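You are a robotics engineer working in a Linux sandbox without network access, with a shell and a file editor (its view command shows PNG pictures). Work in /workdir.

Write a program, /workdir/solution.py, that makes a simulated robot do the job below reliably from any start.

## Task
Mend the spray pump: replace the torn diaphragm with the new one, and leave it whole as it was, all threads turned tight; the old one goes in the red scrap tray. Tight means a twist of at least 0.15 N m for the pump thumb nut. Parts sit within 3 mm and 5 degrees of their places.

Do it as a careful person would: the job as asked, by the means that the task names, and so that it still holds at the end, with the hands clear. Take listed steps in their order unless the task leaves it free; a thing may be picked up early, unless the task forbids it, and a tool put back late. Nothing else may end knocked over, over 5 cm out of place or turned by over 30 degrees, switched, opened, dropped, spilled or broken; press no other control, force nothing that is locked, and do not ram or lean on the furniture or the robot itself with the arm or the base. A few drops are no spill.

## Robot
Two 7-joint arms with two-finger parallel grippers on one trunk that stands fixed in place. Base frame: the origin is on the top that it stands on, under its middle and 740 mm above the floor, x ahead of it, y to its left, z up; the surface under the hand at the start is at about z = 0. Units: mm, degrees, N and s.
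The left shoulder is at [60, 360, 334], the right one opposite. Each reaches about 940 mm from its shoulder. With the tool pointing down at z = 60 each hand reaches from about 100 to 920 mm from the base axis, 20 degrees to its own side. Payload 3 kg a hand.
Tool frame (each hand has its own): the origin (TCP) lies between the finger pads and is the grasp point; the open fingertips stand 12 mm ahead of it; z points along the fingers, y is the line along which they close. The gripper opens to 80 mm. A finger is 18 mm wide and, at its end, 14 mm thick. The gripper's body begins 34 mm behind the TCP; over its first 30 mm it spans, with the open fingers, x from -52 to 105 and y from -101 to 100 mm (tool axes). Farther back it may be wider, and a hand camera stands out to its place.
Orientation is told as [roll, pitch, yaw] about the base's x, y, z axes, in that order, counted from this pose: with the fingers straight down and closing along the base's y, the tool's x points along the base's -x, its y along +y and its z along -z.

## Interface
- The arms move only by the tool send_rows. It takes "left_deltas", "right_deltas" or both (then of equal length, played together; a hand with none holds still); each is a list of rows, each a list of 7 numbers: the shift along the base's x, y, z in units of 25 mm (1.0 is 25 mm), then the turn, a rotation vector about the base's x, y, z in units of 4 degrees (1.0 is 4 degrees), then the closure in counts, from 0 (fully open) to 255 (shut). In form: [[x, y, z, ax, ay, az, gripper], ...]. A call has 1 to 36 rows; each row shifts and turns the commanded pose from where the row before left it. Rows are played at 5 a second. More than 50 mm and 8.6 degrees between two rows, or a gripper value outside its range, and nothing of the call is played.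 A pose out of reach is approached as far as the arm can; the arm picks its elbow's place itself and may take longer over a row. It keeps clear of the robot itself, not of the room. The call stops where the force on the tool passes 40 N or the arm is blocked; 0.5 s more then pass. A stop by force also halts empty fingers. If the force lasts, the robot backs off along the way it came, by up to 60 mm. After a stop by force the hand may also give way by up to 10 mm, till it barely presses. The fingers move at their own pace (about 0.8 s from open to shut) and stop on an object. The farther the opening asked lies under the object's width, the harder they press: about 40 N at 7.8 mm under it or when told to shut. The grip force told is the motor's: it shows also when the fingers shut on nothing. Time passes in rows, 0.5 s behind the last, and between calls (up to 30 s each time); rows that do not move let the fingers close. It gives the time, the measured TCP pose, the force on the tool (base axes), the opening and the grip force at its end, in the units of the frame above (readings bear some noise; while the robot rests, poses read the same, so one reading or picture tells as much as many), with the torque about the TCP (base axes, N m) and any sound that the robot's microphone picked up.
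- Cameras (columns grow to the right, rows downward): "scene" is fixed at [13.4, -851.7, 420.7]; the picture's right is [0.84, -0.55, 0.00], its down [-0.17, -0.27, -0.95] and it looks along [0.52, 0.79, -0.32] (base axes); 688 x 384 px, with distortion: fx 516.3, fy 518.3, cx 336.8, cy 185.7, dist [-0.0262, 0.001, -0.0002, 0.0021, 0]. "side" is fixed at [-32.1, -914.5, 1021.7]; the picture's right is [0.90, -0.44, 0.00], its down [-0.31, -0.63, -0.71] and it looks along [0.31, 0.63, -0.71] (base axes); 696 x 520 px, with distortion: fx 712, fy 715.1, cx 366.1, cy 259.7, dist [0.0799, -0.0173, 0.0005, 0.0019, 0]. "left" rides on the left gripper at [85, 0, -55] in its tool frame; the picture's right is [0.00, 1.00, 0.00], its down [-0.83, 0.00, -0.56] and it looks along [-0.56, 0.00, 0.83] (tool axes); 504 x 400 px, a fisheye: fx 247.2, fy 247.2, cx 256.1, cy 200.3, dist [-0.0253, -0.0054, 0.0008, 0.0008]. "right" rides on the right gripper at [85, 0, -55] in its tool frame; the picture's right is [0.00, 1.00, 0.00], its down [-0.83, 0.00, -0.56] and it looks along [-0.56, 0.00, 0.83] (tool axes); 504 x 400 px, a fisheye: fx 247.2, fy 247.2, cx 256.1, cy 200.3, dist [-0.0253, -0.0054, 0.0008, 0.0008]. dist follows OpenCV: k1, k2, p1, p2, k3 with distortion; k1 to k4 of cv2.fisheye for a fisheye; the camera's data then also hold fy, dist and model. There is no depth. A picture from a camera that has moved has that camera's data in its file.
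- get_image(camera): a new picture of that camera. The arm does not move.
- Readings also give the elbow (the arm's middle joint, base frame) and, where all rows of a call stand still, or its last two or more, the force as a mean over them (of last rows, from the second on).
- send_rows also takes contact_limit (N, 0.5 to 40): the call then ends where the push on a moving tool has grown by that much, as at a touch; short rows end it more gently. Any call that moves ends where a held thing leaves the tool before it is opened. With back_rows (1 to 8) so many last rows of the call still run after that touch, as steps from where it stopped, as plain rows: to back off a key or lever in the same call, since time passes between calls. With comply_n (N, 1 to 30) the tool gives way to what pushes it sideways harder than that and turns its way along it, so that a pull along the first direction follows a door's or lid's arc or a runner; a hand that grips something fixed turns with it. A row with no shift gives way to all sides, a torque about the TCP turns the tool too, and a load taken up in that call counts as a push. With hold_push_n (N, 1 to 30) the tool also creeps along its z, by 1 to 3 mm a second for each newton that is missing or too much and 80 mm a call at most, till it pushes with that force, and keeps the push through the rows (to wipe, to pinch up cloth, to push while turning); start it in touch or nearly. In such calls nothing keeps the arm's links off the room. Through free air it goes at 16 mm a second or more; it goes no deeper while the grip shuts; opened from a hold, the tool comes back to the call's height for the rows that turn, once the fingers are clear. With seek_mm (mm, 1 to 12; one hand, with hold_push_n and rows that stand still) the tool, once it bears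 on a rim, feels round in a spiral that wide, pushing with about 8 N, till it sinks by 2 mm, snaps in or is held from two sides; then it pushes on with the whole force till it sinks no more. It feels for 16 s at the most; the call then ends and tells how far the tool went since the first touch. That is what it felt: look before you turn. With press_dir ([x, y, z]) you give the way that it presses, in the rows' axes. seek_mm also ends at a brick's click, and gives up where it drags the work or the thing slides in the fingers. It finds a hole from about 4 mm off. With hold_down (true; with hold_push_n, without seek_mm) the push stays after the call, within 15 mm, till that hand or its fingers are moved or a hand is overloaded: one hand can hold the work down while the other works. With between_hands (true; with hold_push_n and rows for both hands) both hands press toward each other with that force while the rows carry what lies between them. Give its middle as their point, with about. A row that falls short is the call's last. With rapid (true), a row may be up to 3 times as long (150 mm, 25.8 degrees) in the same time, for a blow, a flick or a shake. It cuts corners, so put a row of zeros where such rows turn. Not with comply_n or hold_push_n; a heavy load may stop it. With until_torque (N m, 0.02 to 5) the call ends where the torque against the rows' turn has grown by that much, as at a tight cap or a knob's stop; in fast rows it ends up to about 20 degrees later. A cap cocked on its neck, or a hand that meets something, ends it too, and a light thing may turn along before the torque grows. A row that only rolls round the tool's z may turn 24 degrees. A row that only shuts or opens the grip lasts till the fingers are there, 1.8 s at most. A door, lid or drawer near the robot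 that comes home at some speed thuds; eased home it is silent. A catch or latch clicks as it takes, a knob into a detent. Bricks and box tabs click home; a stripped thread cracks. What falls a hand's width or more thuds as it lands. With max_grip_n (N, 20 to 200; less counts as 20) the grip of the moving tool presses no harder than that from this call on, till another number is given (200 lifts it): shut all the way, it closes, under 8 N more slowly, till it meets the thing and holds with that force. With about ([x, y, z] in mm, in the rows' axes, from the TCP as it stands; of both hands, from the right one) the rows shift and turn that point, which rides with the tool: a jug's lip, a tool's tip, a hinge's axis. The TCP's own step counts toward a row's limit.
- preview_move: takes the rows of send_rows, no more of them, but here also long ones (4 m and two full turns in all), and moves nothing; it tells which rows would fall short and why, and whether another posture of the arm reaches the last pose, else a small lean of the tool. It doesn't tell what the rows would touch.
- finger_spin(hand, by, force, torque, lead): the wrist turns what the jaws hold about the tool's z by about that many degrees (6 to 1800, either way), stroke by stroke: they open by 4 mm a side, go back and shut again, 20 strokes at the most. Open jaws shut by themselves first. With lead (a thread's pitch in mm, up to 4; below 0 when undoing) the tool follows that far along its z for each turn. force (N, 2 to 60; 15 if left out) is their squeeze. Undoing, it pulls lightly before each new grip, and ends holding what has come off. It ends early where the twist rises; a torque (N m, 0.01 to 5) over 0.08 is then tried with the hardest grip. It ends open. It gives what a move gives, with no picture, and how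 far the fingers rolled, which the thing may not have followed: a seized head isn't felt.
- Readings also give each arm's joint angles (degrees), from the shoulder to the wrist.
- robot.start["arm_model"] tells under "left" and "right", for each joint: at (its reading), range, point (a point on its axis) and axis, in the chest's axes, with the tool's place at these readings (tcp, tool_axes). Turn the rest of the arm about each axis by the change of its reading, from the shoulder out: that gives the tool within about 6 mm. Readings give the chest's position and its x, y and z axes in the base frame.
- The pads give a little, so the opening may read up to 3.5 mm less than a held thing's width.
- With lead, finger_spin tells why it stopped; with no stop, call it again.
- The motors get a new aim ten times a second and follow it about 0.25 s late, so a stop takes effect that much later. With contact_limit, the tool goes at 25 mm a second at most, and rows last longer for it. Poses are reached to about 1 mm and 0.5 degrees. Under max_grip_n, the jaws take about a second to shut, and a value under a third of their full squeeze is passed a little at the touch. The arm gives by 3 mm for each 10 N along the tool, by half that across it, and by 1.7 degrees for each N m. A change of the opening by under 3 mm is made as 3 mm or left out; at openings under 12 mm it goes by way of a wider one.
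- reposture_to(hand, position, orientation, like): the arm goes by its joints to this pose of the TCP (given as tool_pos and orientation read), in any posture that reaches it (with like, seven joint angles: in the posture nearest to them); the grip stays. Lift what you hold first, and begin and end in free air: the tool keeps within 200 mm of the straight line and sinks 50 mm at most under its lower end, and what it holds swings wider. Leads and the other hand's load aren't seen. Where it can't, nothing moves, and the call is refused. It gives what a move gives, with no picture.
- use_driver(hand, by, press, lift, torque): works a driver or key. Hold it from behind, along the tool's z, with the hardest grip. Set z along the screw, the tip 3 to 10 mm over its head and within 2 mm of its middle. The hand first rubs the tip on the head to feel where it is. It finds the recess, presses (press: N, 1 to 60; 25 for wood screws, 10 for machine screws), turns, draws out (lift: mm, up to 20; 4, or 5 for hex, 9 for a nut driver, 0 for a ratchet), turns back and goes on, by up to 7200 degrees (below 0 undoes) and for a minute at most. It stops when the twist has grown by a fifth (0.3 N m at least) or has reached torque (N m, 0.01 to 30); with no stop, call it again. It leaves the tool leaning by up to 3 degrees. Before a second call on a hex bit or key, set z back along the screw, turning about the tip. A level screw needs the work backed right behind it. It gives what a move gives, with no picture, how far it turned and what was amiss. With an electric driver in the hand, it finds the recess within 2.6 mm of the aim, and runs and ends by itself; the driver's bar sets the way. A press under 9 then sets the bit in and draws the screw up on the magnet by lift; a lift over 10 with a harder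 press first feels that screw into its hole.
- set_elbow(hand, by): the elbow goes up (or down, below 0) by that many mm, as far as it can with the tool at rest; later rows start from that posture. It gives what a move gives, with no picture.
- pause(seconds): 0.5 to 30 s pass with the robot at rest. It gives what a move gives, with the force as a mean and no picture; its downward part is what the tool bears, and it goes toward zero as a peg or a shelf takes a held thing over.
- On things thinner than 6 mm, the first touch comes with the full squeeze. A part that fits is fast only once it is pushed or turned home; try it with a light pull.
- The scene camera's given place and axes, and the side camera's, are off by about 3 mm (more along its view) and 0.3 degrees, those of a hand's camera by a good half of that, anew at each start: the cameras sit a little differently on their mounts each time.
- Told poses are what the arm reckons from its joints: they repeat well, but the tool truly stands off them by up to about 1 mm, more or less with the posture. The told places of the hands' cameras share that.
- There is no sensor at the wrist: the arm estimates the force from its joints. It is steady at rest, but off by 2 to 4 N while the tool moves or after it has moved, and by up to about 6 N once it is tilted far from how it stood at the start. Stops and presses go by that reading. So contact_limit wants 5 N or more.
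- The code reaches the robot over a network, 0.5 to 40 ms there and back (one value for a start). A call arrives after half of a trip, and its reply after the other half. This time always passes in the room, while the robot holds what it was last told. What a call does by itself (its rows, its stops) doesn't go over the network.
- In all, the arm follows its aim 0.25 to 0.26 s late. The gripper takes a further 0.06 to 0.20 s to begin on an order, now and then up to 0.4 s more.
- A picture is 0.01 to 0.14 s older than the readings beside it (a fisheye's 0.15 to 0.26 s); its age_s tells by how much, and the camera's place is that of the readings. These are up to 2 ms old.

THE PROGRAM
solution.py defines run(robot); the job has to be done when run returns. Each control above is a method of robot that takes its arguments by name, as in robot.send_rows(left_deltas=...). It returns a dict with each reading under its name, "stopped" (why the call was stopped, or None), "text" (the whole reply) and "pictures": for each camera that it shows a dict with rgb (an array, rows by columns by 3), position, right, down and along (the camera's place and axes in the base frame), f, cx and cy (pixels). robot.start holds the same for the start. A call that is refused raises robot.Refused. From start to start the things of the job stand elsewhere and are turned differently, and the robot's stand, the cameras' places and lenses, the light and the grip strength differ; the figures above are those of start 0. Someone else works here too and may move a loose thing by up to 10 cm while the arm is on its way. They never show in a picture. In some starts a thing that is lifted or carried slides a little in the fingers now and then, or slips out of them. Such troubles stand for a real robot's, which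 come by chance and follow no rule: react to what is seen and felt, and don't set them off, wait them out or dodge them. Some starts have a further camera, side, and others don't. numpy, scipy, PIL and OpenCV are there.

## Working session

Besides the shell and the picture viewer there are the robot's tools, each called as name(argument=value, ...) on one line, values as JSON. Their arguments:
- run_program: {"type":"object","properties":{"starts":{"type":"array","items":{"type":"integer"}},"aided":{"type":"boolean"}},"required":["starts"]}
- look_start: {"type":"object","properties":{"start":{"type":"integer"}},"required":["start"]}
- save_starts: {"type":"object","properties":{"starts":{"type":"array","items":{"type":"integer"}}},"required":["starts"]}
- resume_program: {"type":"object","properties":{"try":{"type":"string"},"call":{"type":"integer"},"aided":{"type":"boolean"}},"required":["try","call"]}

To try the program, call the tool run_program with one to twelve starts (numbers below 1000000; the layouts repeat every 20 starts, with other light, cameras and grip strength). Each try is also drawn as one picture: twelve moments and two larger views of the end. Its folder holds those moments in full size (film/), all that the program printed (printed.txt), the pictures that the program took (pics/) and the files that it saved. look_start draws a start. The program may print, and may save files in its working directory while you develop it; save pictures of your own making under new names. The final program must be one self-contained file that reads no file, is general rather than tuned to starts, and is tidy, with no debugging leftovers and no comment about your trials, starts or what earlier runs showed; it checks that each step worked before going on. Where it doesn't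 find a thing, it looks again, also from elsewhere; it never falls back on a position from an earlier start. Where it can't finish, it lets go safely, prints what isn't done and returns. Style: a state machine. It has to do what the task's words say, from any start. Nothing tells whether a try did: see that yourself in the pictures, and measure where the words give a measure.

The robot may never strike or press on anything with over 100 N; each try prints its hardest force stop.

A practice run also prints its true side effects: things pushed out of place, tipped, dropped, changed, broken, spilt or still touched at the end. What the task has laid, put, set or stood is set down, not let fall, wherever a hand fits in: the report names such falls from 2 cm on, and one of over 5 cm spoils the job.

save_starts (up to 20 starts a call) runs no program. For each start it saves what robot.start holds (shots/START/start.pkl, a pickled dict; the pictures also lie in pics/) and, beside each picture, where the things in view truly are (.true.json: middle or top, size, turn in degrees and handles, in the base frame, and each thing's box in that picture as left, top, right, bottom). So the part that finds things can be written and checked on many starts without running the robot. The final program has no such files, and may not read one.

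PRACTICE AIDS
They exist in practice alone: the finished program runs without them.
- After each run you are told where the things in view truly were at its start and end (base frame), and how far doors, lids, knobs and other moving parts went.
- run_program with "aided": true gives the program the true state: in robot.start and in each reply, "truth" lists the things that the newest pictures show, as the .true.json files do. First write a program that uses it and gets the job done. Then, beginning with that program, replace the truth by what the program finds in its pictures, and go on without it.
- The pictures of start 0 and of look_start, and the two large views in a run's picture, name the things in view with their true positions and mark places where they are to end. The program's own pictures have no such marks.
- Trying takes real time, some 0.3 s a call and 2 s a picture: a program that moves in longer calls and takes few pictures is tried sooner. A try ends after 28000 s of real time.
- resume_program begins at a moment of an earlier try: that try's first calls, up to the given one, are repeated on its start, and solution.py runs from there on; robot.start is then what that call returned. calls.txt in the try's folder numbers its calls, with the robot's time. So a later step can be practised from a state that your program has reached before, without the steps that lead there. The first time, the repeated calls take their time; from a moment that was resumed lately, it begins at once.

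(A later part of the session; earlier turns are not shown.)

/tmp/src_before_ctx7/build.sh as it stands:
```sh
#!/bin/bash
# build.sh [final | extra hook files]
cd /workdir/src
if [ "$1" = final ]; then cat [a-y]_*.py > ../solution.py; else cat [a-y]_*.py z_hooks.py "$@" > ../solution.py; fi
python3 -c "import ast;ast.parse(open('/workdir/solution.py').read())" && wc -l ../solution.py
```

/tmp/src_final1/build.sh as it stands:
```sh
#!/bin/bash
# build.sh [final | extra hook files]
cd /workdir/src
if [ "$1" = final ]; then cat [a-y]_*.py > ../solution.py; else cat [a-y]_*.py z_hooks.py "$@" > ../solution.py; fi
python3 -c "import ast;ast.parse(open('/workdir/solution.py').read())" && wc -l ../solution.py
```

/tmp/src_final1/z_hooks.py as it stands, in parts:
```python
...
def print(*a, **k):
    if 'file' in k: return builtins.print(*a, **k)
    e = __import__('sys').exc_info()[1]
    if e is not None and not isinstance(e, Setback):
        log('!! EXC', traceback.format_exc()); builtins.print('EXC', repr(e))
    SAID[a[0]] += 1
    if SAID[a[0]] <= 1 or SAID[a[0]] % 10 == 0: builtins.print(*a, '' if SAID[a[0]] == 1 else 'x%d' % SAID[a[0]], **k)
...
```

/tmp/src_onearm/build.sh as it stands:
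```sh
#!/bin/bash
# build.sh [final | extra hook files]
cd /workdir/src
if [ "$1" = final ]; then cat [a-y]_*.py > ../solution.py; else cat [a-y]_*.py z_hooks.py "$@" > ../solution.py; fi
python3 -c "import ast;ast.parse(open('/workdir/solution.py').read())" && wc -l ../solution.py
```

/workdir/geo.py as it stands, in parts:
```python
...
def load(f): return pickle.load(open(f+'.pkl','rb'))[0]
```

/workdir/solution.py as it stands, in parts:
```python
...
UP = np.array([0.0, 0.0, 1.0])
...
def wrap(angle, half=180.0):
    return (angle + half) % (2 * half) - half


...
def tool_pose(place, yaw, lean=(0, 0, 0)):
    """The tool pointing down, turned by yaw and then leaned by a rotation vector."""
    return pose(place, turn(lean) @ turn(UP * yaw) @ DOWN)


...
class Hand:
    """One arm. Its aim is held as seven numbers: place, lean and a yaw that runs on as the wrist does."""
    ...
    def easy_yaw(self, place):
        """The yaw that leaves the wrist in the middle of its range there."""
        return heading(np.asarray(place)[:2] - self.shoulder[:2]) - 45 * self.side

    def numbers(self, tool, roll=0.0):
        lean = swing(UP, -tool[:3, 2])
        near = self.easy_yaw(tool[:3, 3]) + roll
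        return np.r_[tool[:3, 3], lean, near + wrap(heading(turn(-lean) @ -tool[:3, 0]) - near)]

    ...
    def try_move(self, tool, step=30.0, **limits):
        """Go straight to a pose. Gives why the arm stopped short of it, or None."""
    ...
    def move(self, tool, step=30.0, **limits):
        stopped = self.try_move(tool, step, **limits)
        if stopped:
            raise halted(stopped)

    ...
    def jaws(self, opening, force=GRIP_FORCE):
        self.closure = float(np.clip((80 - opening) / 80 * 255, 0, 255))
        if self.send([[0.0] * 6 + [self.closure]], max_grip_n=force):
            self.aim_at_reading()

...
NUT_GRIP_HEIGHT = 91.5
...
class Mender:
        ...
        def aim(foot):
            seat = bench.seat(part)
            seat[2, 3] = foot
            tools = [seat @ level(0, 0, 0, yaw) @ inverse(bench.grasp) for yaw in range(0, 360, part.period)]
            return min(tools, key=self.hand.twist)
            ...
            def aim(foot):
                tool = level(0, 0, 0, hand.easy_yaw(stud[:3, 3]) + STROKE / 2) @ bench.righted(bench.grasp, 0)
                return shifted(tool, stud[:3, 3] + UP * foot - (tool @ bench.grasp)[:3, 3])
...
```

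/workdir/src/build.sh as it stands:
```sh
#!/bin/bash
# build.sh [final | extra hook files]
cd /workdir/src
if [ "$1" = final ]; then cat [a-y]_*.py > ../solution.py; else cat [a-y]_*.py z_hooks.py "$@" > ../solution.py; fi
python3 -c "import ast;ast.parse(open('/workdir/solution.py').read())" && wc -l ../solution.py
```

```bash
cd /workdir; md5sum solution.py; cp solution.py /tmp/final_solution.py; for r in 048_start105 048_start107 049_start110 049_start111 049_start119; do echo $r $(tail -1 runs/$r/calls.txt); done; ls runs/049_start110/pics | wc -l; ls runs/049_start110/pics | sed -n '30,44p' | tr '\n' ' '
cd src; cat > x_exp2.txt <<'EOF'
def run(robot):
    h = Hand(robot, 'left'); h.closure = float(np.clip((80 - h.opening) / 80 * 255, 0, 255))
    def nuts():
        return sorted(([*t['centre'], t['yaw']] for t in robot.get_image(camera='left').get('truth') or [] if 'nut' in t['name']), key=lambda n: -n[1])
    found = nuts()
    h.jaws(32)
    for k, n in enumerate(found):
        place = np.array([n[0], n[1], NUT_GRIP_HEIGHT])
        at = lambda roll, lift=0: tool_pose(place + UP * lift, h.easy_yaw(place) + roll)
        h.move(at(0, 50)); h.move(at(0), 10)
        h.jaws(0, 200)
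        t0 = robot.pause(seconds=1)['left_ft_torque'][2]
        y0 = min(nuts(), key=lambda m: abs(m[1] - n[1]))[3]
        out = []
        for roll in (-1, -2, -3, -4, -6, -8):
            h.move(at(roll))
            t = robot.pause(seconds=0.5)['left_ft_torque'][2]
            out.append('%.2f Nm/%+d deg' % (abs(t - t0), wrap(min(nuts(), key=lambda m: abs(m[1] - n[1]))[3] - y0)))
        _print('nut', k, 'z', n[2], out)
        h.jaws(32); h.move(at(-8, 50))
EOF
cat [a-y]_*.py > ../solution.py; echo "_print = print" >> ../solution.py; cat x_exp2.txt >> ../solution.py
```

```text
fd777dd25dc46d306a4fd8ff591e913d  solution.py
048_start105 759 1098.7 s send_rows
048_start107 543 871.6 s send_rows
049_start110 575 849.5 s send_rows
049_start111 547 898.8 s send_rows
049_start119 584 893.0 s send_rows
156
114_left.png 121_left.json 121_left.png 174_left.json 174_left.png 180_left.json 180_left.png 188_left.json 188_left.png 195_left.json 195_left.png 204_left.json 204_left.png 210_left.json 210_left.png 
```

resume_program(try="049_start110", call=575, aided=true)

```text
start 110: the program ran to its end; ended at 886 s after 52 calls; force stops 0; side effects: none; picture: runs/050_start110/film.png
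truly, at the start (base frame, mm): new diaphragm middle [261.0, -253.0, 7.0], turned 69.0 degrees; valve plate middle [330.0, -100.0, 51.0], turned -90.0 degrees; pump head middle [337.0, -100.0, 67.0], turned -90.0 degrees; pump thumb nut middle [330.0, -62.0, 76.0], turned -90.0 degrees; pump thumb nut middle [330.0, -138.0, 76.0], turned -90.0 degrees; torn diaphragm middle [330.0, -100.0, 48.0], turned -90.0 degrees; red scrap tray top [350.0, 280.0, 4.0], turned -90.0 degrees; pump leaflet middle [646.0, -200.0, 133.0], turned -97.0 degrees
truly, at the end (base frame, mm): new diaphragm middle [330.0, -101.0, 48.0], turned 90.0 degrees; valve plate middle [330.0, -100.0, 51.0], turned -90.0 degrees; pump head middle [337.0, -100.0, 67.0], turned -90.0 degrees; pump thumb nut middle [330.0, -62.0, 76.0], turned -9.0 degrees; pump thumb nut middle [330.0, -138.0, 76.0], turned -22.0 degrees; torn diaphragm middle [364.0, 280.0, 11.0], turned -95.0 degrees; red scrap tray top [350.0, 280.0, 4.0], turned -90.0 degrees; pump leaflet middle [646.0, -200.0, 133.0], turned -97.0 degrees; scrap tray middle [350.0, 280.0, 11.0], turned -90.0 degrees
nut 0 z 76.0 ['0.26 Nm/+0 deg', '0.26 Nm/+0 deg', '0.17 Nm/+0 deg', '0.13 Nm/+0 deg', '0.21 Nm/+0 deg', '0.16 Nm/+0 deg']
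nut 1 z 76.0 ['0.14 Nm/-1 deg', '0.04 Nm/-1 deg', '0.15 Nm/-2 deg', '0.00 Nm/-2 deg', '0.11 Nm/-2 deg', '0.04 Nm/-2 deg']
```

resume_program(try="049_start111", call=547, aided=true)

```text
start 111: the program ran to its end; ended at 942 s after 52 calls; force stops 0; side effects: none; picture: runs/051_start111/film.png
truly, at the start (base frame, mm): new diaphragm middle [314.0, -284.0, 7.0], turned 157.0 degrees; valve plate middle [230.0, -150.0, 51.0], turned -90.0 degrees; pump head middle [237.0, -150.0, 67.0], turned -90.0 degrees; pump thumb nut middle [230.0, -112.0, 76.0], turned -90.0 degrees; pump thumb nut middle [230.0, -188.0, 76.0], turned -90.0 degrees; torn diaphragm middle [230.0, -150.0, 48.0], turned -90.0 degrees; red scrap tray top [250.0, 230.0, 4.0], turned -90.0 degrees; pump leaflet middle [572.0, -144.0, 133.0], turned -91.0 degrees
truly, at the end (base frame, mm): new diaphragm middle [230.0, -150.0, 48.0], turned 90.0 degrees; valve plate middle [230.0, -150.0, 51.0], turned -90.0 degrees; pump head middle [236.0, -151.0, 67.0], turned -90.0 degrees; pump thumb nut middle [230.0, -112.0, 76.0], turned -23.0 degrees; pump thumb nut middle [230.0, -188.0, 76.0], turned -10.0 degrees; torn diaphragm middle [264.0, 212.0, 11.0], turned -90.0 degrees; red scrap tray top [251.0, 229.0, 4.0], turned -90.0 degrees; pump leaflet middle [572.0, -144.0, 133.0], turned -91.0 degrees; scrap tray middle [251.0, 229.0, 11.0], turned -90.0 degrees
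nut 0 z 76.0 ['0.11 Nm/+0 deg', '0.08 Nm/+0 deg', '0.20 Nm/+0 deg', '0.07 Nm/+0 deg', '0.17 Nm/+0 deg', '0.04 Nm/+0 deg']
nut 1 z 76.0 ['0.05 Nm/+0 deg', '0.11 Nm/+0 deg', '0.01 Nm/-1 deg', '0.09 Nm/-1 deg', '0.14 Nm/-2 deg', '0.19 Nm/-3 deg']
```

resume_program(try="049_start116", call=503, aided=true)

```text
start 116: the program ran to its end; ended at 769 s after 52 calls; force stops 0; side effects: none; picture: runs/052_start116/film.png
truly, at the start (base frame, mm): new diaphragm middle [402.0, -250.0, 7.0], turned -148.0 degrees; valve plate middle [280.0, -150.0, 51.0], turned -90.0 degrees; pump head middle [286.0, -150.0, 67.0], turned -90.0 degrees; pump thumb nut middle [280.0, -112.0, 76.0], turned -90.0 degrees; pump thumb nut middle [280.0, -188.0, 76.0], turned -90.0 degrees; torn diaphragm middle [280.0, -150.0, 48.0], turned -90.0 degrees; red scrap tray top [300.0, 230.0, 4.0], turned -90.0 degrees; pump leaflet middle [588.0, -193.0, 133.0], turned -92.0 degrees
truly, at the end (base frame, mm): new diaphragm middle [280.0, -150.0, 48.0], turned -90.0 degrees; valve plate middle [280.0, -150.0, 51.0], turned -90.0 degrees; pump head middle [287.0, -150.0, 67.0], turned -90.0 degrees; pump thumb nut middle [280.0, -112.0, 76.0], turned 88.0 degrees; pump thumb nut middle [280.0, -188.0, 76.0], turned 71.0 degrees; torn diaphragm middle [315.0, 212.0, 11.0], turned -90.0 degrees; red scrap tray top [301.0, 229.0, 4.0], turned -90.0 degrees; pump leaflet middle [588.0, -193.0, 133.0], turned -92.0 degrees; scrap tray middle [301.0, 229.0, 11.0], turned -90.0 degrees
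nut 0 z 76.0 ['0.04 Nm/-1 deg', '0.01 Nm/-2 deg', '0.06 Nm/-3 deg', '0.05 Nm/-4 deg', '0.02 Nm/-6 deg', '0.08 Nm/-8 deg']
nut 1 z 76.0 ['0.25 Nm/+0 deg', '0.13 Nm/+0 deg', '0.18 Nm/+0 deg', '0.17 Nm/+0 deg', '0.03 Nm/+0 deg', '0.01 Nm/+0 deg']
```

```bash
cd /workdir/src; cat > x_exp2.txt <<'EOF'
def run(robot):
    h = Hand(robot, 'left'); h.closure = float(np.clip((80 - h.opening) / 80 * 255, 0, 255))
    def nuts():
        return sorted(([*t['centre'], t['yaw']] for t in robot.get_image(camera='left').get('truth') or [] if 'nut' in t['name']), key=lambda n: -n[1])
    def torque():
        v = [robot.pause(seconds=0.5)['left_ft_torque'][2] for _ in range(24)]
        return np.mean(v), np.std(v) / np.sqrt(len(v))
    n = nuts()[0]
    yaw = lambda: min(nuts(), key=lambda m: abs(m[1] - n[1]))[3]
    h.jaws(32)
    place = np.array([n[0], n[1], NUT_GRIP_HEIGHT])
    at = lambda roll, lift=0: tool_pose(place + UP * lift, h.easy_yaw(place) + roll)
    h.move(at(8, 50)); h.move(at(8), 10)
    for roll in (4, 0):
        h.move(at(roll)); _print('open', roll, '%.3f +- %.3f' % torque(), yaw())
    h.jaws(0, 200)
    _print('shut', '%.3f +- %.3f' % torque(), yaw(), h.reading['left_grip_force'], h.opening)
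    for roll in (-2, -5, -10, -20, -30, -45, -60, -58, -55, -50, -40, -30, -15, 0, 15, 30, 45, 60, 80, 100, 120):
        h.move(at(roll)); _print('roll', roll, '%.3f +- %.3f' % torque(), yaw(), h.opening)
    h.jaws(32); _print('open', '%.3f +- %.3f' % torque())
    h.move(at(120, 50))
EOF
cat [a-y]_*.py > ../solution.py; echo "_print = print" >> ../solution.py; cat x_exp2.txt >> ../solution.py
```

```text
(no output)
```

resume_program(try="049_start116", call=503, aided=true)

```text
start 116: the program ran to its end; ended at 1368 s after 654 calls; force stops 0; side effects: none; picture: runs/053_start116/film.png
truly, at the start (base frame, mm): new diaphragm middle [402.0, -250.0, 7.0], turned -148.0 degrees; valve plate middle [280.0, -150.0, 51.0], turned -90.0 degrees; pump head middle [286.0, -150.0, 67.0], turned -90.0 degrees; pump thumb nut middle [280.0, -112.0, 76.0], turned -90.0 degrees; pump thumb nut middle [280.0, -188.0, 76.0], turned -90.0 degrees; torn diaphragm middle [280.0, -150.0, 48.0], turned -90.0 degrees; red scrap tray top [300.0, 230.0, 4.0], turned -90.0 degrees; pump leaflet middle [588.0, -193.0, 133.0], turned -92.0 degrees
truly, at the end (base frame, mm): new diaphragm middle [280.0, -150.0, 48.0], turned -90.0 degrees; valve plate middle [280.0, -150.0, 51.0], turned -90.0 degrees; pump head middle [287.0, -150.0, 67.0], turned -90.0 degrees; pump thumb nut middle [280.0, -112.0, 77.0], turned -103.0 degrees; pump thumb nut middle [280.0, -188.0, 76.0], turned 71.0 degrees; torn diaphragm middle [315.0, 212.0, 11.0], turned -90.0 degrees; red scrap tray top [301.0, 229.0, 4.0], turned -90.0 degrees; pump leaflet middle [588.0, -193.0, 133.0], turned -92.0 degrees; scrap tray middle [301.0, 229.0, 11.0], turned -90.0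 degrees
open 4 -0.010 +- 0.001 97.0
open 0 -0.064 +- 0.001 97.0
shut 0.108 +- 0.010 94.0 44.1 19.8
roll -2 0.105 +- 0.006 92.0 19.8
roll -5 0.110 +- 0.010 89.0 19.8
roll -10 -0.012 +- 0.010 84.0 19.8
roll -20 0.115 +- 0.010 76.0 20.2
roll -30 0.012 +- 0.011 75.0 20.9
roll -45 -0.212 +- 0.009 76.0 20.9
roll -60 -0.285 +- 0.008 77.0 19.8
roll -58 -0.277 +- 0.014 79.0 19.8
roll -55 -0.230 +- 0.013 82.0 19.8
roll -50 -0.144 +- 0.011 87.0 19.8
roll -40 -0.142 +- 0.008 97.0 19.8
roll -30 -0.247 +- 0.006 107.0 19.8
roll -15 -0.049 +- 0.002 122.0 19.8
roll 0 -0.093 +- 0.001 137.0 19.4
roll 15 -0.110 +- 0.002 152.0 19.4
roll 30 -0.188 +- 0.003 167.0 19.4
roll 45 -0.108 +- 0.003 -178.0 19.4
roll 60 -0.184 +- 0.001 -163.0 19.4
roll 80 -0.143 +- 0.001 -143.0 19.4
roll 100 -0.240 +- 0.001 -123.0 19.4
roll 120 -0.215 +- 0.003 -103.0 19.4
open -0.054 +- 0.001
```

```bash
cd /workdir/src; cat > x_exp2.txt <<'EOF'
def run(robot):
    import pickle
    h = Hand(robot, 'left'); h.closure = float(np.clip((80 - h.opening) / 80 * 255, 0, 255))
    def nuts():
        return sorted(([*t['centre'], t['yaw']] for t in robot.get_image(camera='left').get('truth') or [] if 'nut' in t['name']), key=lambda n: -n[1])
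    _print([t for t in robot.get_image(camera='left')['truth'] if 'nut' in t['name']][0])
    n = nuts()[0]
    yaw = lambda: min(nuts(), key=lambda m: abs(m[1] - n[1]))[3]
    h.jaws(32)
    place = np.array([n[0], n[1], NUT_GRIP_HEIGHT])
    at = lambda roll, lift=0: tool_pose(place + UP * lift, h.easy_yaw(place) + roll)
    data = []
    def sweep(tag, rolls):
        for roll in rolls:
            h.move(at(roll))
            v = [h.reading['left_ft_torque'][2]] + [robot.pause(seconds=0.5)['left_ft_torque'][2] for _ in range(2)]
            data.append((tag, roll, h.numbers(h.measured)[6] - h.easy_yaw(place), h.opening, *v))
        _print(tag, rolls[-1], yaw(), h.opening)
    h.move(at(0, 50)); h.move(at(0), 10)
    up, down = list(range(-16, 61, 2)), list(range(58, -19, -2))
    sweep('open+', list(range(2, 61, 2))); sweep('open-', down); sweep('open+', up); sweep('open-', list(range(58, -1, -2)))
    h.jaws(0, 200); _print('shut', yaw(), h.opening)
    sweep('first+', list(range(2, 61, 2)))
    for k in range(3):
        sweep('nut-', down); sweep('nut+', up)
    pickle.dump(data, open('data.pkl', 'wb'))
    h.jaws(32); h.move(at(60, 50))
EOF
cat [a-y]_*.py > ../solution.py; echo "_print = print" >> ../solution.py; cat x_exp2.txt >> ../solution.py
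```

```text
(no output)
```

resume_program(try="049_start116", call=503, aided=true)

```text
start 116: the program ran to its end; ended at 1853 s after 1226 calls; force stops 0; side effects: none; picture: runs/054_start116/film.png
truly, at the start (base frame, mm): new diaphragm middle [402.0, -250.0, 7.0], turned -148.0 degrees; valve plate middle [280.0, -150.0, 51.0], turned -90.0 degrees; pump head middle [286.0, -150.0, 67.0], turned -90.0 degrees; pump thumb nut middle [280.0, -112.0, 76.0], turned -90.0 degrees; pump thumb nut middle [280.0, -188.0, 76.0], turned -90.0 degrees; torn diaphragm middle [280.0, -150.0, 48.0], turned -90.0 degrees; red scrap tray top [300.0, 230.0, 4.0], turned -90.0 degrees; pump leaflet middle [588.0, -193.0, 133.0], turned -92.0 degrees
truly, at the end (base frame, mm): new diaphragm middle [280.0, -150.0, 48.0], turned -90.0 degrees; valve plate middle [280.0, -150.0, 51.0], turned -90.0 degrees; pump head middle [287.0, -150.0, 67.0], turned -90.0 degrees; pump thumb nut middle [280.0, -112.0, 76.0], turned 151.0 degrees; pump thumb nut middle [280.0, -188.0, 76.0], turned 71.0 degrees; torn diaphragm middle [315.0, 212.0, 11.0], turned -90.0 degrees; red scrap tray top [301.0, 229.0, 4.0], turned -90.0 degrees; pump leaflet middle [588.0, -193.0, 133.0], turned -92.0 degrees; scrap tray middle [301.0, 229.0, 11.0], turned -90.0 degrees
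{'name': 'pump thumb nut', 'centre': [280.0, -112.0, 76.0], 'size': [22.0, 22.0, 27.0], 'yaw': 97.0, 'tilt': 0, 'foot_top_z': [63.0, 90.0]}
open+ 60 97.0 32.0
open- -18 97.0 32.0
open+ 60 97.0 32.0
open- 0 97.0 32.0
shut 96.0 19.8
first+ 60 152.0 19.8
nut- -18 79.0 19.8
nut+ 60 151.0 19.8
nut- -18 79.0 19.8
nut+ 60 151.0 19.8
nut- -18 79.0 19.8
nut+ 60 151.0 19.8
```

```bash
cd /workdir/runs; python3 - <<'EOF'
import pickle,numpy as np
np.set_printoptions(precision=2,suppress=True,linewidth=250)
d=pickle.load(open('054_start116/data.pkl','rb'))
bins=list(range(-18,61,8))
print('roll   ',np.array(bins)+3.)
for tag in ('open+','open-','first+','nut-','nut+'):
    a=np.array([r[1:] for r in d if r[0]==tag])
    f=lambda g:np.array([g(a[(a[:,0]>=b)&(a[:,0]<b+8)]) if ((a[:,0]>=b)&(a[:,0]<b+8)).any() else np.nan for b in bins])
    print('%-7s'%tag,f(lambda x:x[:,3:].mean()),'sd',f(lambda x:x[:,3:].mean(1).std()),'lag',f(lambda x:(x[:,1]-x[:,0]).mean()))
a=np.array([r[1:] for r in d if r[0]=='open-']);print(a[:14,3]);print(a[39:53,3])
EOF
```

```text
roll    [-15.  -7.   1.   9.  17.  25.  33.  41.  49.  57.]
open+   [-0.14 -0.09 -0.08 -0.12 -0.12 -0.08 -0.09 -0.11 -0.14 -0.12] sd [0.01 0.02 0.07 0.03 0.03 0.02 0.04 0.06 0.05 0.05] lag [-0.02  0.03 -0.01 -0.05  0.05  0.07  0.05 -0.02 -0.    0.03]
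open-   [-0.11 -0.17 -0.19 -0.21 -0.17 -0.12 -0.12 -0.07 -0.07 -0.08] sd [0.04 0.03 0.05 0.06 0.04 0.04 0.06 0.07 0.05 0.03] lag [ 0.06  0.08  0.02  0.07  0.12 -0.02  0.02  0.01  0.05  0.06]
first+  [  nan   nan -0.18 -0.33 -0.22 -0.16 -0.14 -0.15 -0.11 -0.13] sd [ nan  nan 0.06 0.04 0.05 0.02 0.04 0.05 0.03 0.02] lag [  nan   nan -0.14 -0.47 -0.34 -0.14 -0.07 -0.04  0.03 -0.07]
nut-    [ 0.12  0.03  0.01 -0.06 -0.11 -0.1  -0.15 -0.18 -0.13 -0.18] sd [0.06 0.06 0.06 0.04 0.05 0.04 0.05 0.05 0.07 0.07] lag [0.97 0.9  0.78 0.61 0.53 0.45 0.23 0.14 0.11 0.19]
nut+    [-0.23 -0.36 -0.33 -0.32 -0.32 -0.19 -0.22 -0.25 -0.19 -0.22] sd [0.09 0.06 0.06 0.07 0.04 0.06 0.07 0.06 0.04 0.05] lag [-0.25 -0.71 -0.65 -0.52 -0.37 -0.32 -0.11 -0.09 -0.07 -0.07]
[-0.06 -0.09 -0.11 -0.04 -0.11 -0.02 -0.05  0.   -0.03  0.03  0.01 -0.05 -0.09 -0.1 ]
[-0.05 -0.12 -0.04 -0.05 -0.04 -0.18 -0.09 -0.14 -0.16 -0.11 -0.14 -0.19 -0.22 -0.16]
```

```bash
cd /workdir/src; cat > x_exp2.txt <<'EOF'
def run(robot):
    np.set_printoptions(precision=2, suppress=True, linewidth=200)
    h = Hand(robot, 'left'); h.closure = float(np.clip((80 - h.opening) / 80 * 255, 0, 255))
    h.correct_aim = lambda: None
    def read():
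        r = [robot.pause(seconds=0.5) for _ in range(4)]; h.reading = r[-1]
        lag = h.numbers(h.measured) - h.aim
        return np.mean([x['left_ft_force'] for x in r], 0), np.mean([x['left_ft_torque'] for x in r], 0), lag
    # one open finger pushes sideways against the fixed barrel: lever about 47 mm
    h.jaws(80)
    P = np.array([280., -150, 0])
    at = lambda dy, z: tool_pose(P + (70 + 47, -45 + dy, z), -90)
    h.move(at(0, 130)); h.move(at(0, 35), 10, contact_limit=10)
    for dy in (0, 10, 16, 18, 20, 22, 23, 24, 25, 26, 24, 22, 18, 10):
        s = h.try_move(at(dy, 35), 5); F, T, lag = read()
        _print('push', dy, 'F', F, 'T', T, 'lag', lag, s or '')
        if s: break
    h.move(at(0, 35)); h.move(at(0, 130))
EOF
cat [a-y]_*.py > ../solution.py; echo "_print = print" >> ../solution.py; cat x_exp2.txt >> ../solution.py; cd ../runs;  python3 - <<'EOF'
import pickle,numpy as np
np.set_printoptions(precision=3,suppress=True,linewidth=250)
d=pickle.load(open('054_start116/data.pkl','rb'))
for tag in ('nut-','nut+'):
    a=np.array([r[1:] for r in d if r[0]==tag and -12<=r[1]<=4]);print(tag,a[:,3:].mean(0),'lag sd',(a[:,1]-a[:,0]).std())
a=np.array([r[1:] for r in d if r[0][:4]=='open']);print('open lag sd',(a[:,1]-a[:,0]).std())
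EOF
```

```text
nut- [ 0.184 -0.017 -0.071] lag sd 0.10183078765608504
nut+ [-0.473 -0.279 -0.268] lag sd 0.1063037004084105
open lag sd 0.1276660640368237
```

resume_program(try="049_start116", call=503, aided=true)

```text
start 116: the program ran to its end; ended at 806 s after 74 calls; force stops 0; side effects: none; picture: runs/055_start116/film.png
truly, at the start (base frame, mm): new diaphragm middle [402.0, -250.0, 7.0], turned -148.0 degrees; valve plate middle [280.0, -150.0, 51.0], turned -90.0 degrees; pump head middle [286.0, -150.0, 67.0], turned -90.0 degrees; pump thumb nut middle [280.0, -112.0, 76.0], turned -90.0 degrees; pump thumb nut middle [280.0, -188.0, 76.0], turned -90.0 degrees; torn diaphragm middle [280.0, -150.0, 48.0], turned -90.0 degrees; red scrap tray top [300.0, 230.0, 4.0], turned -90.0 degrees; pump leaflet middle [588.0, -193.0, 133.0], turned -92.0 degrees
truly, at the end (base frame, mm): new diaphragm middle [279.0, -150.0, 48.0], turned -90.0 degrees; valve plate middle [280.0, -149.0, 51.0], turned -90.0 degrees; pump head middle [286.0, -149.0, 67.0], turned -89.0 degrees; pump thumb nut middle [280.0, -112.0, 76.0], turned 97.0 degrees; pump thumb nut middle [280.0, -188.0, 76.0], turned 70.0 degrees; torn diaphragm middle [315.0, 212.0, 11.0], turned -90.0 degrees; red scrap tray top [301.0, 229.0, 4.0], turned -90.0 degrees; pump leaflet middle [588.0, -193.0, 133.0], turned -92.0 degrees
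push 0 F [ 0.8 -0.1  2.2] T [0.03 0.04 0.  ] lag [ 0.4  0.2  0.  -0.2 -0.1  0.  -0.3] 
push 10 F [ 2.23 -8.75  1.43] T [ 0.34 -0.25  0.69] lag [ 0.4  -1.6   0.1   0.11 -0.3   0.    1.1 ] 
push 16 F [  3.3  -20.25  -2.42] T [ 0.95 -0.46  1.67] lag [ 1.   -4.2   1.    0.53 -0.57  0.    2.8 ] 
push 18 F [  6.6  -23.28  -3.73] T [ 1.08 -0.36  1.9 ] lag [ 1.2  -5.6   1.    0.64 -0.67  0.    3.2 ] 
push 20 F [  6.27 -25.4   -3.77] T [ 1.16 -0.43  2.16] lag [ 1.3  -6.3   1.4   0.75 -0.75  0.    3.7 ] 
push 22 F [  7.43 -28.5   -5.42] T [ 1.19 -0.4   2.44] lag [ 1.4  -7.2   1.7   0.87 -0.84  0.    4.29] 
push 23 F [  7.47 -29.4   -3.5 ] T [ 1.2  -0.27  2.53] lag [ 1.3  -7.4   1.6   0.95 -0.63  0.    4.49] 
push 24 F [  8.05 -30.73  -3.5 ] T [ 1.28 -0.23  2.64] lag [ 1.4  -7.5   1.6   0.96 -0.62  0.    4.79] 
push 25 F [  8.25 -31.38  -3.93] T [ 1.21 -0.26  2.75] lag [ 1.4  -8.3   2.    1.06 -0.61  0.    4.89] 
push 26 F [  9.65 -32.75  -4.83] T [ 1.25 -0.28  2.89] lag [ 1.6  -8.5   2.2   1.07 -0.71  0.    5.19] 
push 24 F [  6.95 -29.73  -3.95] T [ 1.23 -0.22  2.56] lag [ 1.3  -7.6   2.1   0.95 -0.63  0.    4.59] 
push 22 F [  7.7  -26.28  -3.7 ] T [ 1.08 -0.06  2.24] lag [ 1.   -6.6   2.2   0.84 -0.54  0.    4.1 ] 
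push 18 F [  4.05 -18.73  -2.55] T [ 0.78 -0.09  1.55] lag [ 0.9  -4.5   1.8   0.52 -0.37  0.    2.9 ] 
push 10 F [ 1.95 -2.78  1.52] T [0.07 0.28 0.45] lag [ 0.1 -1.5  1.1 -0.   0.2  0.   0.4]
```

```bash
cd /workdir/src; cat > x_exp2.txt <<'EOF'
def run(robot):
    np.set_printoptions(precision=2, suppress=True, linewidth=200)
    h = Hand(robot, 'left'); h.closure = float(np.clip((80 - h.opening) / 80 * 255, 0, 255))
    def nuts():
        return sorted(([*t['centre'], t['yaw']] for t in robot.get_image(camera='left').get('truth') or [] if 'nut' in t['name']), key=lambda n: -n[1])
    found = nuts()
    h.jaws(32)
    for k, n in enumerate(found):
        place = np.array([n[0], n[1], NUT_GRIP_HEIGHT])
        at = lambda roll, lift=0: tool_pose(place + UP * lift, h.easy_yaw(place) + roll)
        def sweep(rolls):
            out = []
            for roll in rolls:
                h.move(at(roll)); out.append((h.aim[6] - h.numbers(h.measured)[6], -h.reading['left_ft_torque'][2]))
            return np.array(out)
        h.move(at(-16, 50)); h.move(at(-16), 10)
        base = sweep(range(-14, 1, 2)).mean(0)
        h.jaws(0, 200)
        r = sweep(range(2, 41, 2)) - base
        smooth = lambda v: np.convolve(v, np.ones(3) / 3, 'valid').max()
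        _print('nut', k, 'left at yaw', n[3], 'undo twist by give %.2f, by torque reading %.2f N m' % (smooth(r[:, 0]) / 1.75, smooth(r[:, 1])), 'undone by', wrap(min(nuts(), key=lambda m: abs(m[1] - n[1]))[3] - n[3]))
        h.jaws(32); h.move(at(40, 50))
EOF
cat [a-y]_*.py > ../solution.py; echo "_print = print" >> ../solution.py; cat x_exp2.txt >> ../solution.py
```

```text
(no output)
```

resume_program(try="049_start116", call=503, aided=true)

```text
start 116: the program ran to its end; ended at 784 s after 70 calls; force stops 0; side effects: none; picture: runs/056_start116/film.png
truly, at the start (base frame, mm): new diaphragm middle [402.0, -250.0, 7.0], turned -148.0 degrees; valve plate middle [280.0, -150.0, 51.0], turned -90.0 degrees; pump head middle [286.0, -150.0, 67.0], turned -90.0 degrees; pump thumb nut middle [280.0, -112.0, 76.0], turned -90.0 degrees; pump thumb nut middle [280.0, -188.0, 76.0], turned -90.0 degrees; torn diaphragm middle [280.0, -150.0, 48.0], turned -90.0 degrees; red scrap tray top [300.0, 230.0, 4.0], turned -90.0 degrees; pump leaflet middle [588.0, -193.0, 133.0], turned -92.0 degrees
truly, at the end (base frame, mm): new diaphragm middle [280.0, -150.0, 48.0], turned -90.0 degrees; valve plate middle [280.0, -150.0, 51.0], turned -90.0 degrees; pump head middle [287.0, -150.0, 67.0], turned -90.0 degrees; pump thumb nut middle [280.0, -112.0, 76.0], turned 131.0 degrees; pump thumb nut middle [280.0, -188.0, 76.0], turned 83.0 degrees; torn diaphragm middle [315.0, 212.0, 11.0], turned -90.0 degrees; red scrap tray top [301.0, 229.0, 4.0], turned -90.0 degrees; pump leaflet middle [588.0, -193.0, 133.0], turned -92.0 degrees; scrap tray middle [301.0, 229.0, 11.0], turned -90.0 degrees
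nut 0 left at yaw 97.0 undo twist by give 0.26, by torque reading 0.29 N m undone by 34.0
nut 1 left at yaw 70.0 undo twist by give 0.26, by torque reading 0.33 N m undone by 12.0
```

resume_program(try="049_start110", call=575, aided=true)

```text
start 110: the program ran to its end; ended at 903 s after 70 calls; force stops 0; side effects: none; picture: runs/057_start110/film.png
truly, at the start (base frame, mm): new diaphragm middle [261.0, -253.0, 7.0], turned 69.0 degrees; valve plate middle [330.0, -100.0, 51.0], turned -90.0 degrees; pump head middle [337.0, -100.0, 67.0], turned -90.0 degrees; pump thumb nut middle [330.0, -62.0, 76.0], turned -90.0 degrees; pump thumb nut middle [330.0, -138.0, 76.0], turned -90.0 degrees; torn diaphragm middle [330.0, -100.0, 48.0], turned -90.0 degrees; red scrap tray top [350.0, 280.0, 4.0], turned -90.0 degrees; pump leaflet middle [646.0, -200.0, 133.0], turned -97.0 degrees
truly, at the end (base frame, mm): new diaphragm middle [330.0, -101.0, 48.0], turned 90.0 degrees; valve plate middle [330.0, -100.0, 51.0], turned -90.0 degrees; pump head middle [337.0, -100.0, 67.0], turned -90.0 degrees; pump thumb nut middle [330.0, -62.0, 76.0], turned 3.0 degrees; pump thumb nut middle [330.0, -138.0, 76.0], turned 0.0 degrees; torn diaphragm middle [364.0, 280.0, 11.0], turned -95.0 degrees; red scrap tray top [350.0, 280.0, 4.0], turned -90.0 degrees; pump leaflet middle [646.0, -200.0, 133.0], turned -97.0 degrees; scrap tray middle [350.0, 280.0, 11.0], turned -90.0 degrees
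nut 0 left at yaw -9.0 undo twist by give 0.29, by torque reading 0.40 N m undone by 12.0
nut 1 left at yaw -21.0 undo twist by give 0.24, by torque reading 0.22 N m undone by 21.0
```

resume_program(try="049_start111", call=547, aided=true)

```text
start 111: the program ran to its end; ended at 955 s after 70 calls; force stops 0; side effects: none; picture: runs/058_start111/film.png
truly, at the start (base frame, mm): new diaphragm middle [314.0, -284.0, 7.0], turned 157.0 degrees; valve plate middle [230.0, -150.0, 51.0], turned -90.0 degrees; pump head middle [237.0, -150.0, 67.0], turned -90.0 degrees; pump thumb nut middle [230.0, -112.0, 76.0], turned -90.0 degrees; pump thumb nut middle [230.0, -188.0, 76.0], turned -90.0 degrees; torn diaphragm middle [230.0, -150.0, 48.0], turned -90.0 degrees; red scrap tray top [250.0, 230.0, 4.0], turned -90.0 degrees; pump leaflet middle [572.0, -144.0, 133.0], turned -91.0 degrees
truly, at the end (base frame, mm): new diaphragm middle [230.0, -150.0, 48.0], turned 90.0 degrees; valve plate middle [230.0, -150.0, 51.0], turned -90.0 degrees; pump head middle [236.0, -151.0, 67.0], turned -90.0 degrees; pump thumb nut middle [230.0, -112.0, 76.0], turned -9.0 degrees; pump thumb nut middle [230.0, -188.0, 76.0], turned 33.0 degrees; torn diaphragm middle [264.0, 212.0, 11.0], turned -90.0 degrees; red scrap tray top [251.0, 229.0, 4.0], turned -90.0 degrees; pump leaflet middle [572.0, -144.0, 133.0], turned -91.0 degrees; scrap tray middle [251.0, 229.0, 11.0], turned -90.0 degrees
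nut 0 left at yaw -23.0 undo twist by give 0.26, by torque reading 0.35 N m undone by 14.0
nut 1 left at yaw -8.0 undo twist by give 0.27, by torque reading 0.20 N m undone by 41.0
```

resume_program(try="049_start115", call=515, aided=true)

```text
start 115: the program ran to its end; ended at 807 s after 70 calls; force stops 0; side effects: none; picture: runs/059_start115/film.png
truly, at the start (base frame, mm): new diaphragm middle [346.0, -269.0, 7.0], turned -128.0 degrees; valve plate middle [230.0, -100.0, 51.0], turned -90.0 degrees; pump head middle [237.0, -100.0, 67.0], turned -90.0 degrees; pump thumb nut middle [230.0, -62.0, 76.0], turned -90.0 degrees; pump thumb nut middle [230.0, -138.0, 76.0], turned -90.0 degrees; torn diaphragm middle [230.0, -100.0, 48.0], turned -90.0 degrees; red scrap tray top [250.0, 280.0, 4.0], turned -90.0 degrees; pump leaflet middle [539.0, -100.0, 133.0], turned -82.0 degrees
truly, at the end (base frame, mm): new diaphragm middle [230.0, -100.0, 48.0], turned -90.0 degrees; valve plate middle [230.0, -100.0, 51.0], turned -90.0 degrees; pump head middle [237.0, -101.0, 67.0], turned -90.0 degrees; pump thumb nut middle [230.0, -62.0, 76.0], turned 128.0 degrees; pump thumb nut middle [230.0, -138.0, 76.0], turned 125.0 degrees; torn diaphragm middle [263.0, 279.0, 11.0], turned -87.0 degrees; pump leaflet middle [539.0, -100.0, 133.0], turned -82.0 degrees; scrap tray middle [252.0, 280.0, 11.0], turned -90.0 degrees
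nut 0 left at yaw 110.0 undo twist by give 0.26, by torque reading 0.33 N m undone by 18.0
nut 1 left at yaw 93.0 undo twist by give 0.28, by torque reading 0.29 N m undone by 32.0
```

resume_program(try="048_start100", call=516, aided=true)

```text
start 100: the program ran to its end; ended at 783 s after 70 calls; force stops 0; side effects: none; picture: runs/060_start100/film.png
truly, at the start (base frame, mm): new diaphragm middle [237.0, -223.0, 7.0], turned -100.0 degrees; valve plate middle [330.0, -100.0, 51.0], turned -90.0 degrees; pump head middle [337.0, -100.0, 67.0], turned -90.0 degrees; pump thumb nut middle [330.0, -62.0, 76.0], turned -90.0 degrees; pump thumb nut middle [330.0, -138.0, 76.0], turned -90.0 degrees; torn diaphragm middle [330.0, -100.0, 48.0], turned -90.0 degrees; red scrap tray top [350.0, 280.0, 4.0], turned -90.0 degrees; pump leaflet middle [670.0, -202.0, 133.0], turned -87.0 degrees; scrap tray middle [350.0, 280.0, 11.0], turned -90.0 degrees
truly, at the end (base frame, mm): new diaphragm middle [331.0, -100.0, 48.0], turned -90.0 degrees; valve plate middle [330.0, -101.0, 51.0], turned -90.0 degrees; pump head middle [337.0, -100.0, 67.0], turned -90.0 degrees; pump thumb nut middle [330.0, -62.0, 76.0], turned 138.0 degrees; pump thumb nut middle [330.0, -138.0, 76.0], turned 133.0 degrees; torn diaphragm middle [364.0, 281.0, 11.0], turned -90.0 degrees; red scrap tray top [350.0, 280.0, 4.0], turned -90.0 degrees; pump leaflet middle [670.0, -202.0, 133.0], turned -87.0 degrees; scrap tray middle [350.0, 280.0, 11.0], turned -90.0 degrees
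nut 0 left at yaw 99.0 undo twist by give 0.30, by torque reading 0.18 N m undone by 39.0
nut 1 left at yaw 92.0 undo twist by give 0.30, by torque reading 0.30 N m undone by 41.0
```

resume_program(try="048_start108", call=571, aided=true)

```text
start 108: the program ran to its end; ended at 836 s after 70 calls; force stops 0; side effects: none; picture: runs/061_start108/film.png
truly, at the start (base frame, mm): new diaphragm middle [246.0, -440.0, 7.0], turned -169.0 degrees; valve plate middle [330.0, -200.0, 51.0], turned -90.0 degrees; pump head middle [337.0, -200.0, 67.0], turned -90.0 degrees; pump thumb nut middle [330.0, -162.0, 76.0], turned -90.0 degrees; pump thumb nut middle [330.0, -238.0, 76.0], turned -90.0 degrees; torn diaphragm middle [330.0, -200.0, 48.0], turned -90.0 degrees; red scrap tray top [350.0, 180.0, 4.0], turned -90.0 degrees; pump leaflet middle [545.0, -218.0, 133.0], turned -98.0 degrees; scrap tray middle [350.0, 180.0, 11.0], turned -90.0 degrees
truly, at the end (base frame, mm): new diaphragm middle [331.0, -201.0, 48.0], turned 90.0 degrees; valve plate middle [330.0, -201.0, 51.0], turned -90.0 degrees; pump head middle [336.0, -201.0, 67.0], turned -90.0 degrees; pump thumb nut middle [330.0, -162.0, 76.0], turned 133.0 degrees; pump thumb nut middle [330.0, -238.0, 76.0], turned 131.0 degrees; torn diaphragm middle [351.0, 180.0, 11.0], turned -90.0 degrees; red scrap tray top [350.0, 180.0, 4.0], turned -90.0 degrees; pump leaflet middle [545.0, -218.0, 133.0], turned -98.0 degrees; scrap tray middle [350.0, 180.0, 11.0], turned -90.0 degrees
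nut 0 left at yaw 108.0 undo twist by give 0.29, by torque reading 0.42 N m undone by 25.0
nut 1 left at yaw 95.0 undo twist by give 0.30, by torque reading 0.29 N m undone by 36.0
```

```bash
cd /workdir/src; ./build.sh final; cd ..; md5sum solution.py /tmp/final_solution.py; python3 - <<'EOF'
import glob,json,os,cv2,numpy as np
d='/workdir/runs/049_start110/'
T={int(l.split()[0]):float(l.split()[1]) for l in open(d+'calls.txt') if l[0].isdigit()}
fs=sorted(glob.glob(d+'pics/*_left.png'),key=lambda f:int(os.path.basename(f).split('_')[0]))
sel=[f for f in fs if 335<T.get(int(os.path.basename(f).split('_')[0]),0)<420][:12]
ims=[]
for f in sel:
    n=int(os.path.basename(f).split('_')[0]);im=cv2.resize(cv2.imread(f),None,fx=0.75,fy=0.75)
    p=json.load(open(f[:-3]+'json')).get('position')
    cv2.putText(im,'%d %.0fs %s'%(n,T[n],np.round(p).astype(int)),(3,14),0,0.5,(0,255,255));ims.append(im)
while len(ims)%4: ims.append(np.zeros_like(ims[0]))
cv2.imwrite('/workdir/v/m.png',np.vstack([np.hstack(ims[i:i+4]) for i in range(0,len(ims),4)]))
EOF
```

```text
1870 ../solution.py
fd777dd25dc46d306a4fd8ff591e913d  solution.py
fd777dd25dc46d306a4fd8ff591e913d  /tmp/final_solution.py
```

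View /workdir/v/m.png

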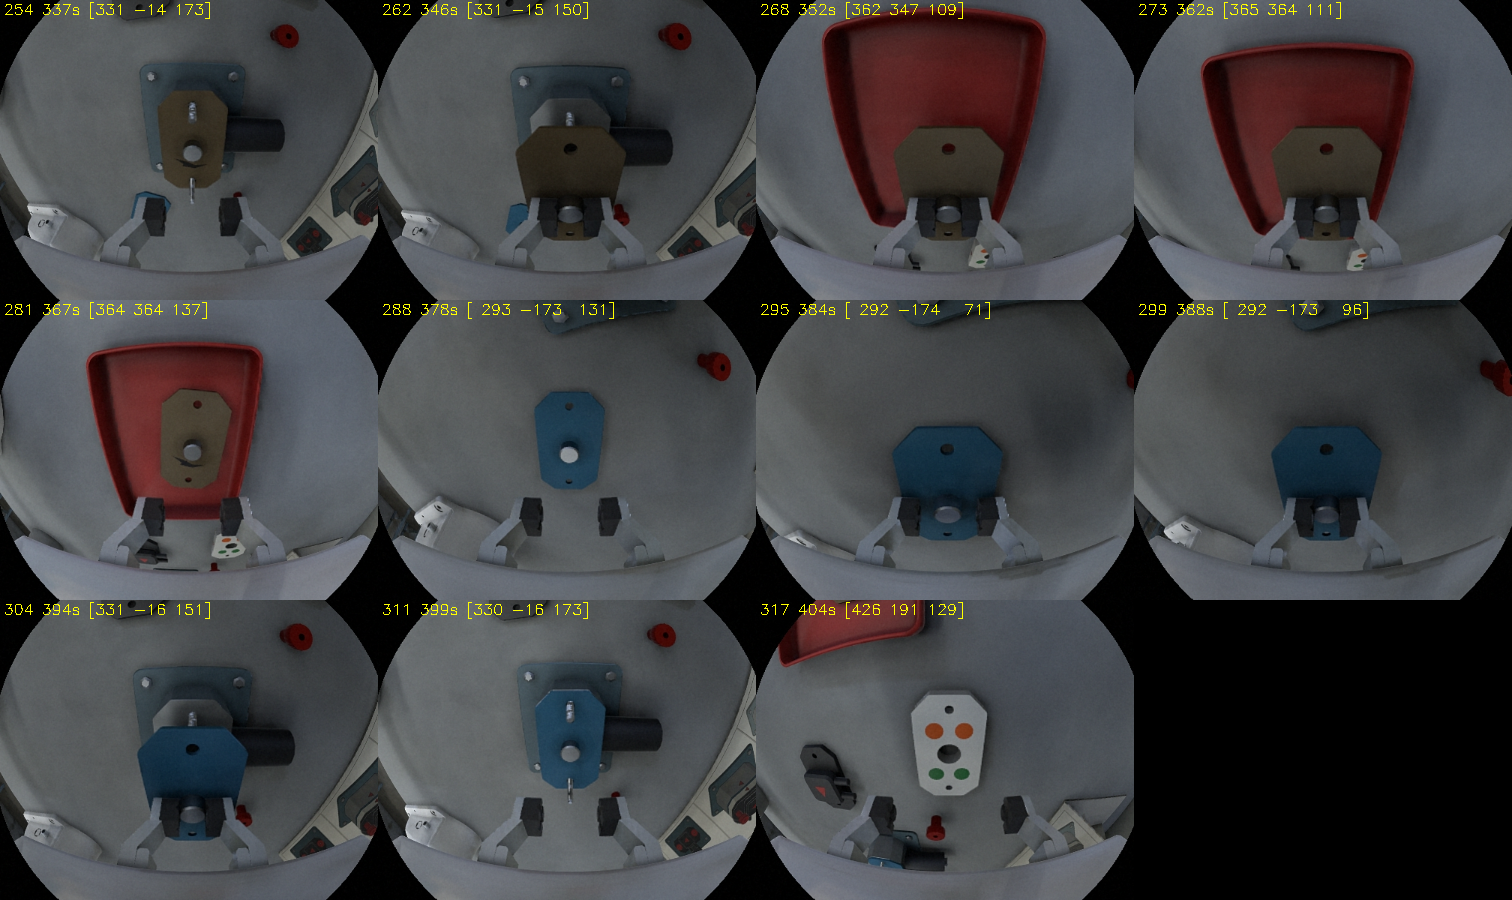

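```bash
cd /workdir; python3 - <<'EOF'
import glob,json,os,cv2,numpy as np
d='/workdir/runs/049_start110/'
T={int(l.split()[0]):float(l.split()[1]) for l in open(d+'calls.txt') if l[0].isdigit()}
fs=sorted(glob.glob(d+'pics/*_left.png'),key=lambda f:int(os.path.basename(f).split('_')[0]))
sel=[f for f in fs if 403<T.get(int(os.path.basename(f).split('_')[0]),0)]
sel=[sel[0],sel[1],sel[3],sel[4]]
ims=[]
for f in sel:
    n=int(os.path.basename(f).split('_')[0]);im=cv2.resize(cv2.imread(f),None,fx=0.75,fy=0.75)
    p=json.load(open(f[:-3]+'json')).get('position')
    cv2.putText(im,'%d %.0fs %s'%(n,T[n],np.round(p).astype(int)),(3,14),0,0.5,(0,255,255));ims.append(im)
cv2.imwrite('/workdir/v/m.png',np.hstack(ims))
EOF
cat runs/048_*/printed.txt runs/049_*/printed.txt | sed 's/.*: //' | sort | uniq -c; grep -l "slipped" runs/04[89]_*/printed.txt | wc -l
```

```text
     20 The pump is mended and the torn diaphragm lies in the tray.
      2 it is not where it was
      7 it slipped out of the fingers
      1 the fingers met something on the way in
      2 there was no way to take hold of it
4
```

View /workdir/v/m.png

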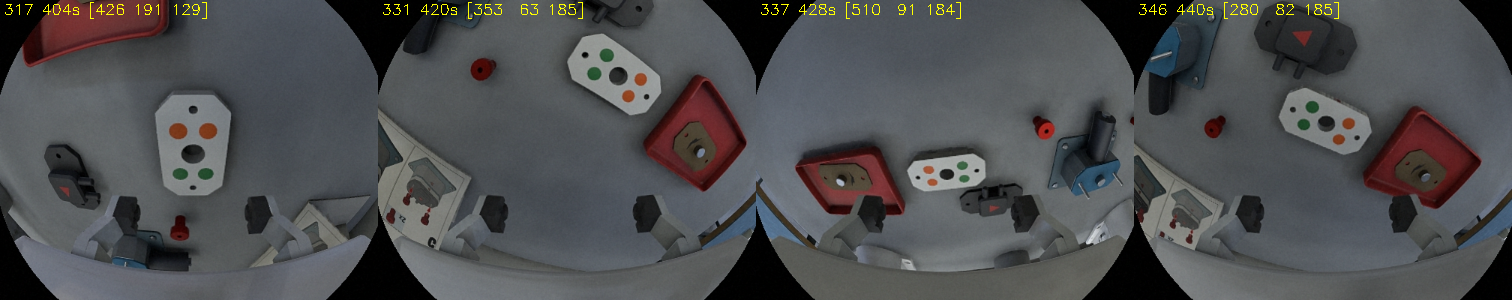

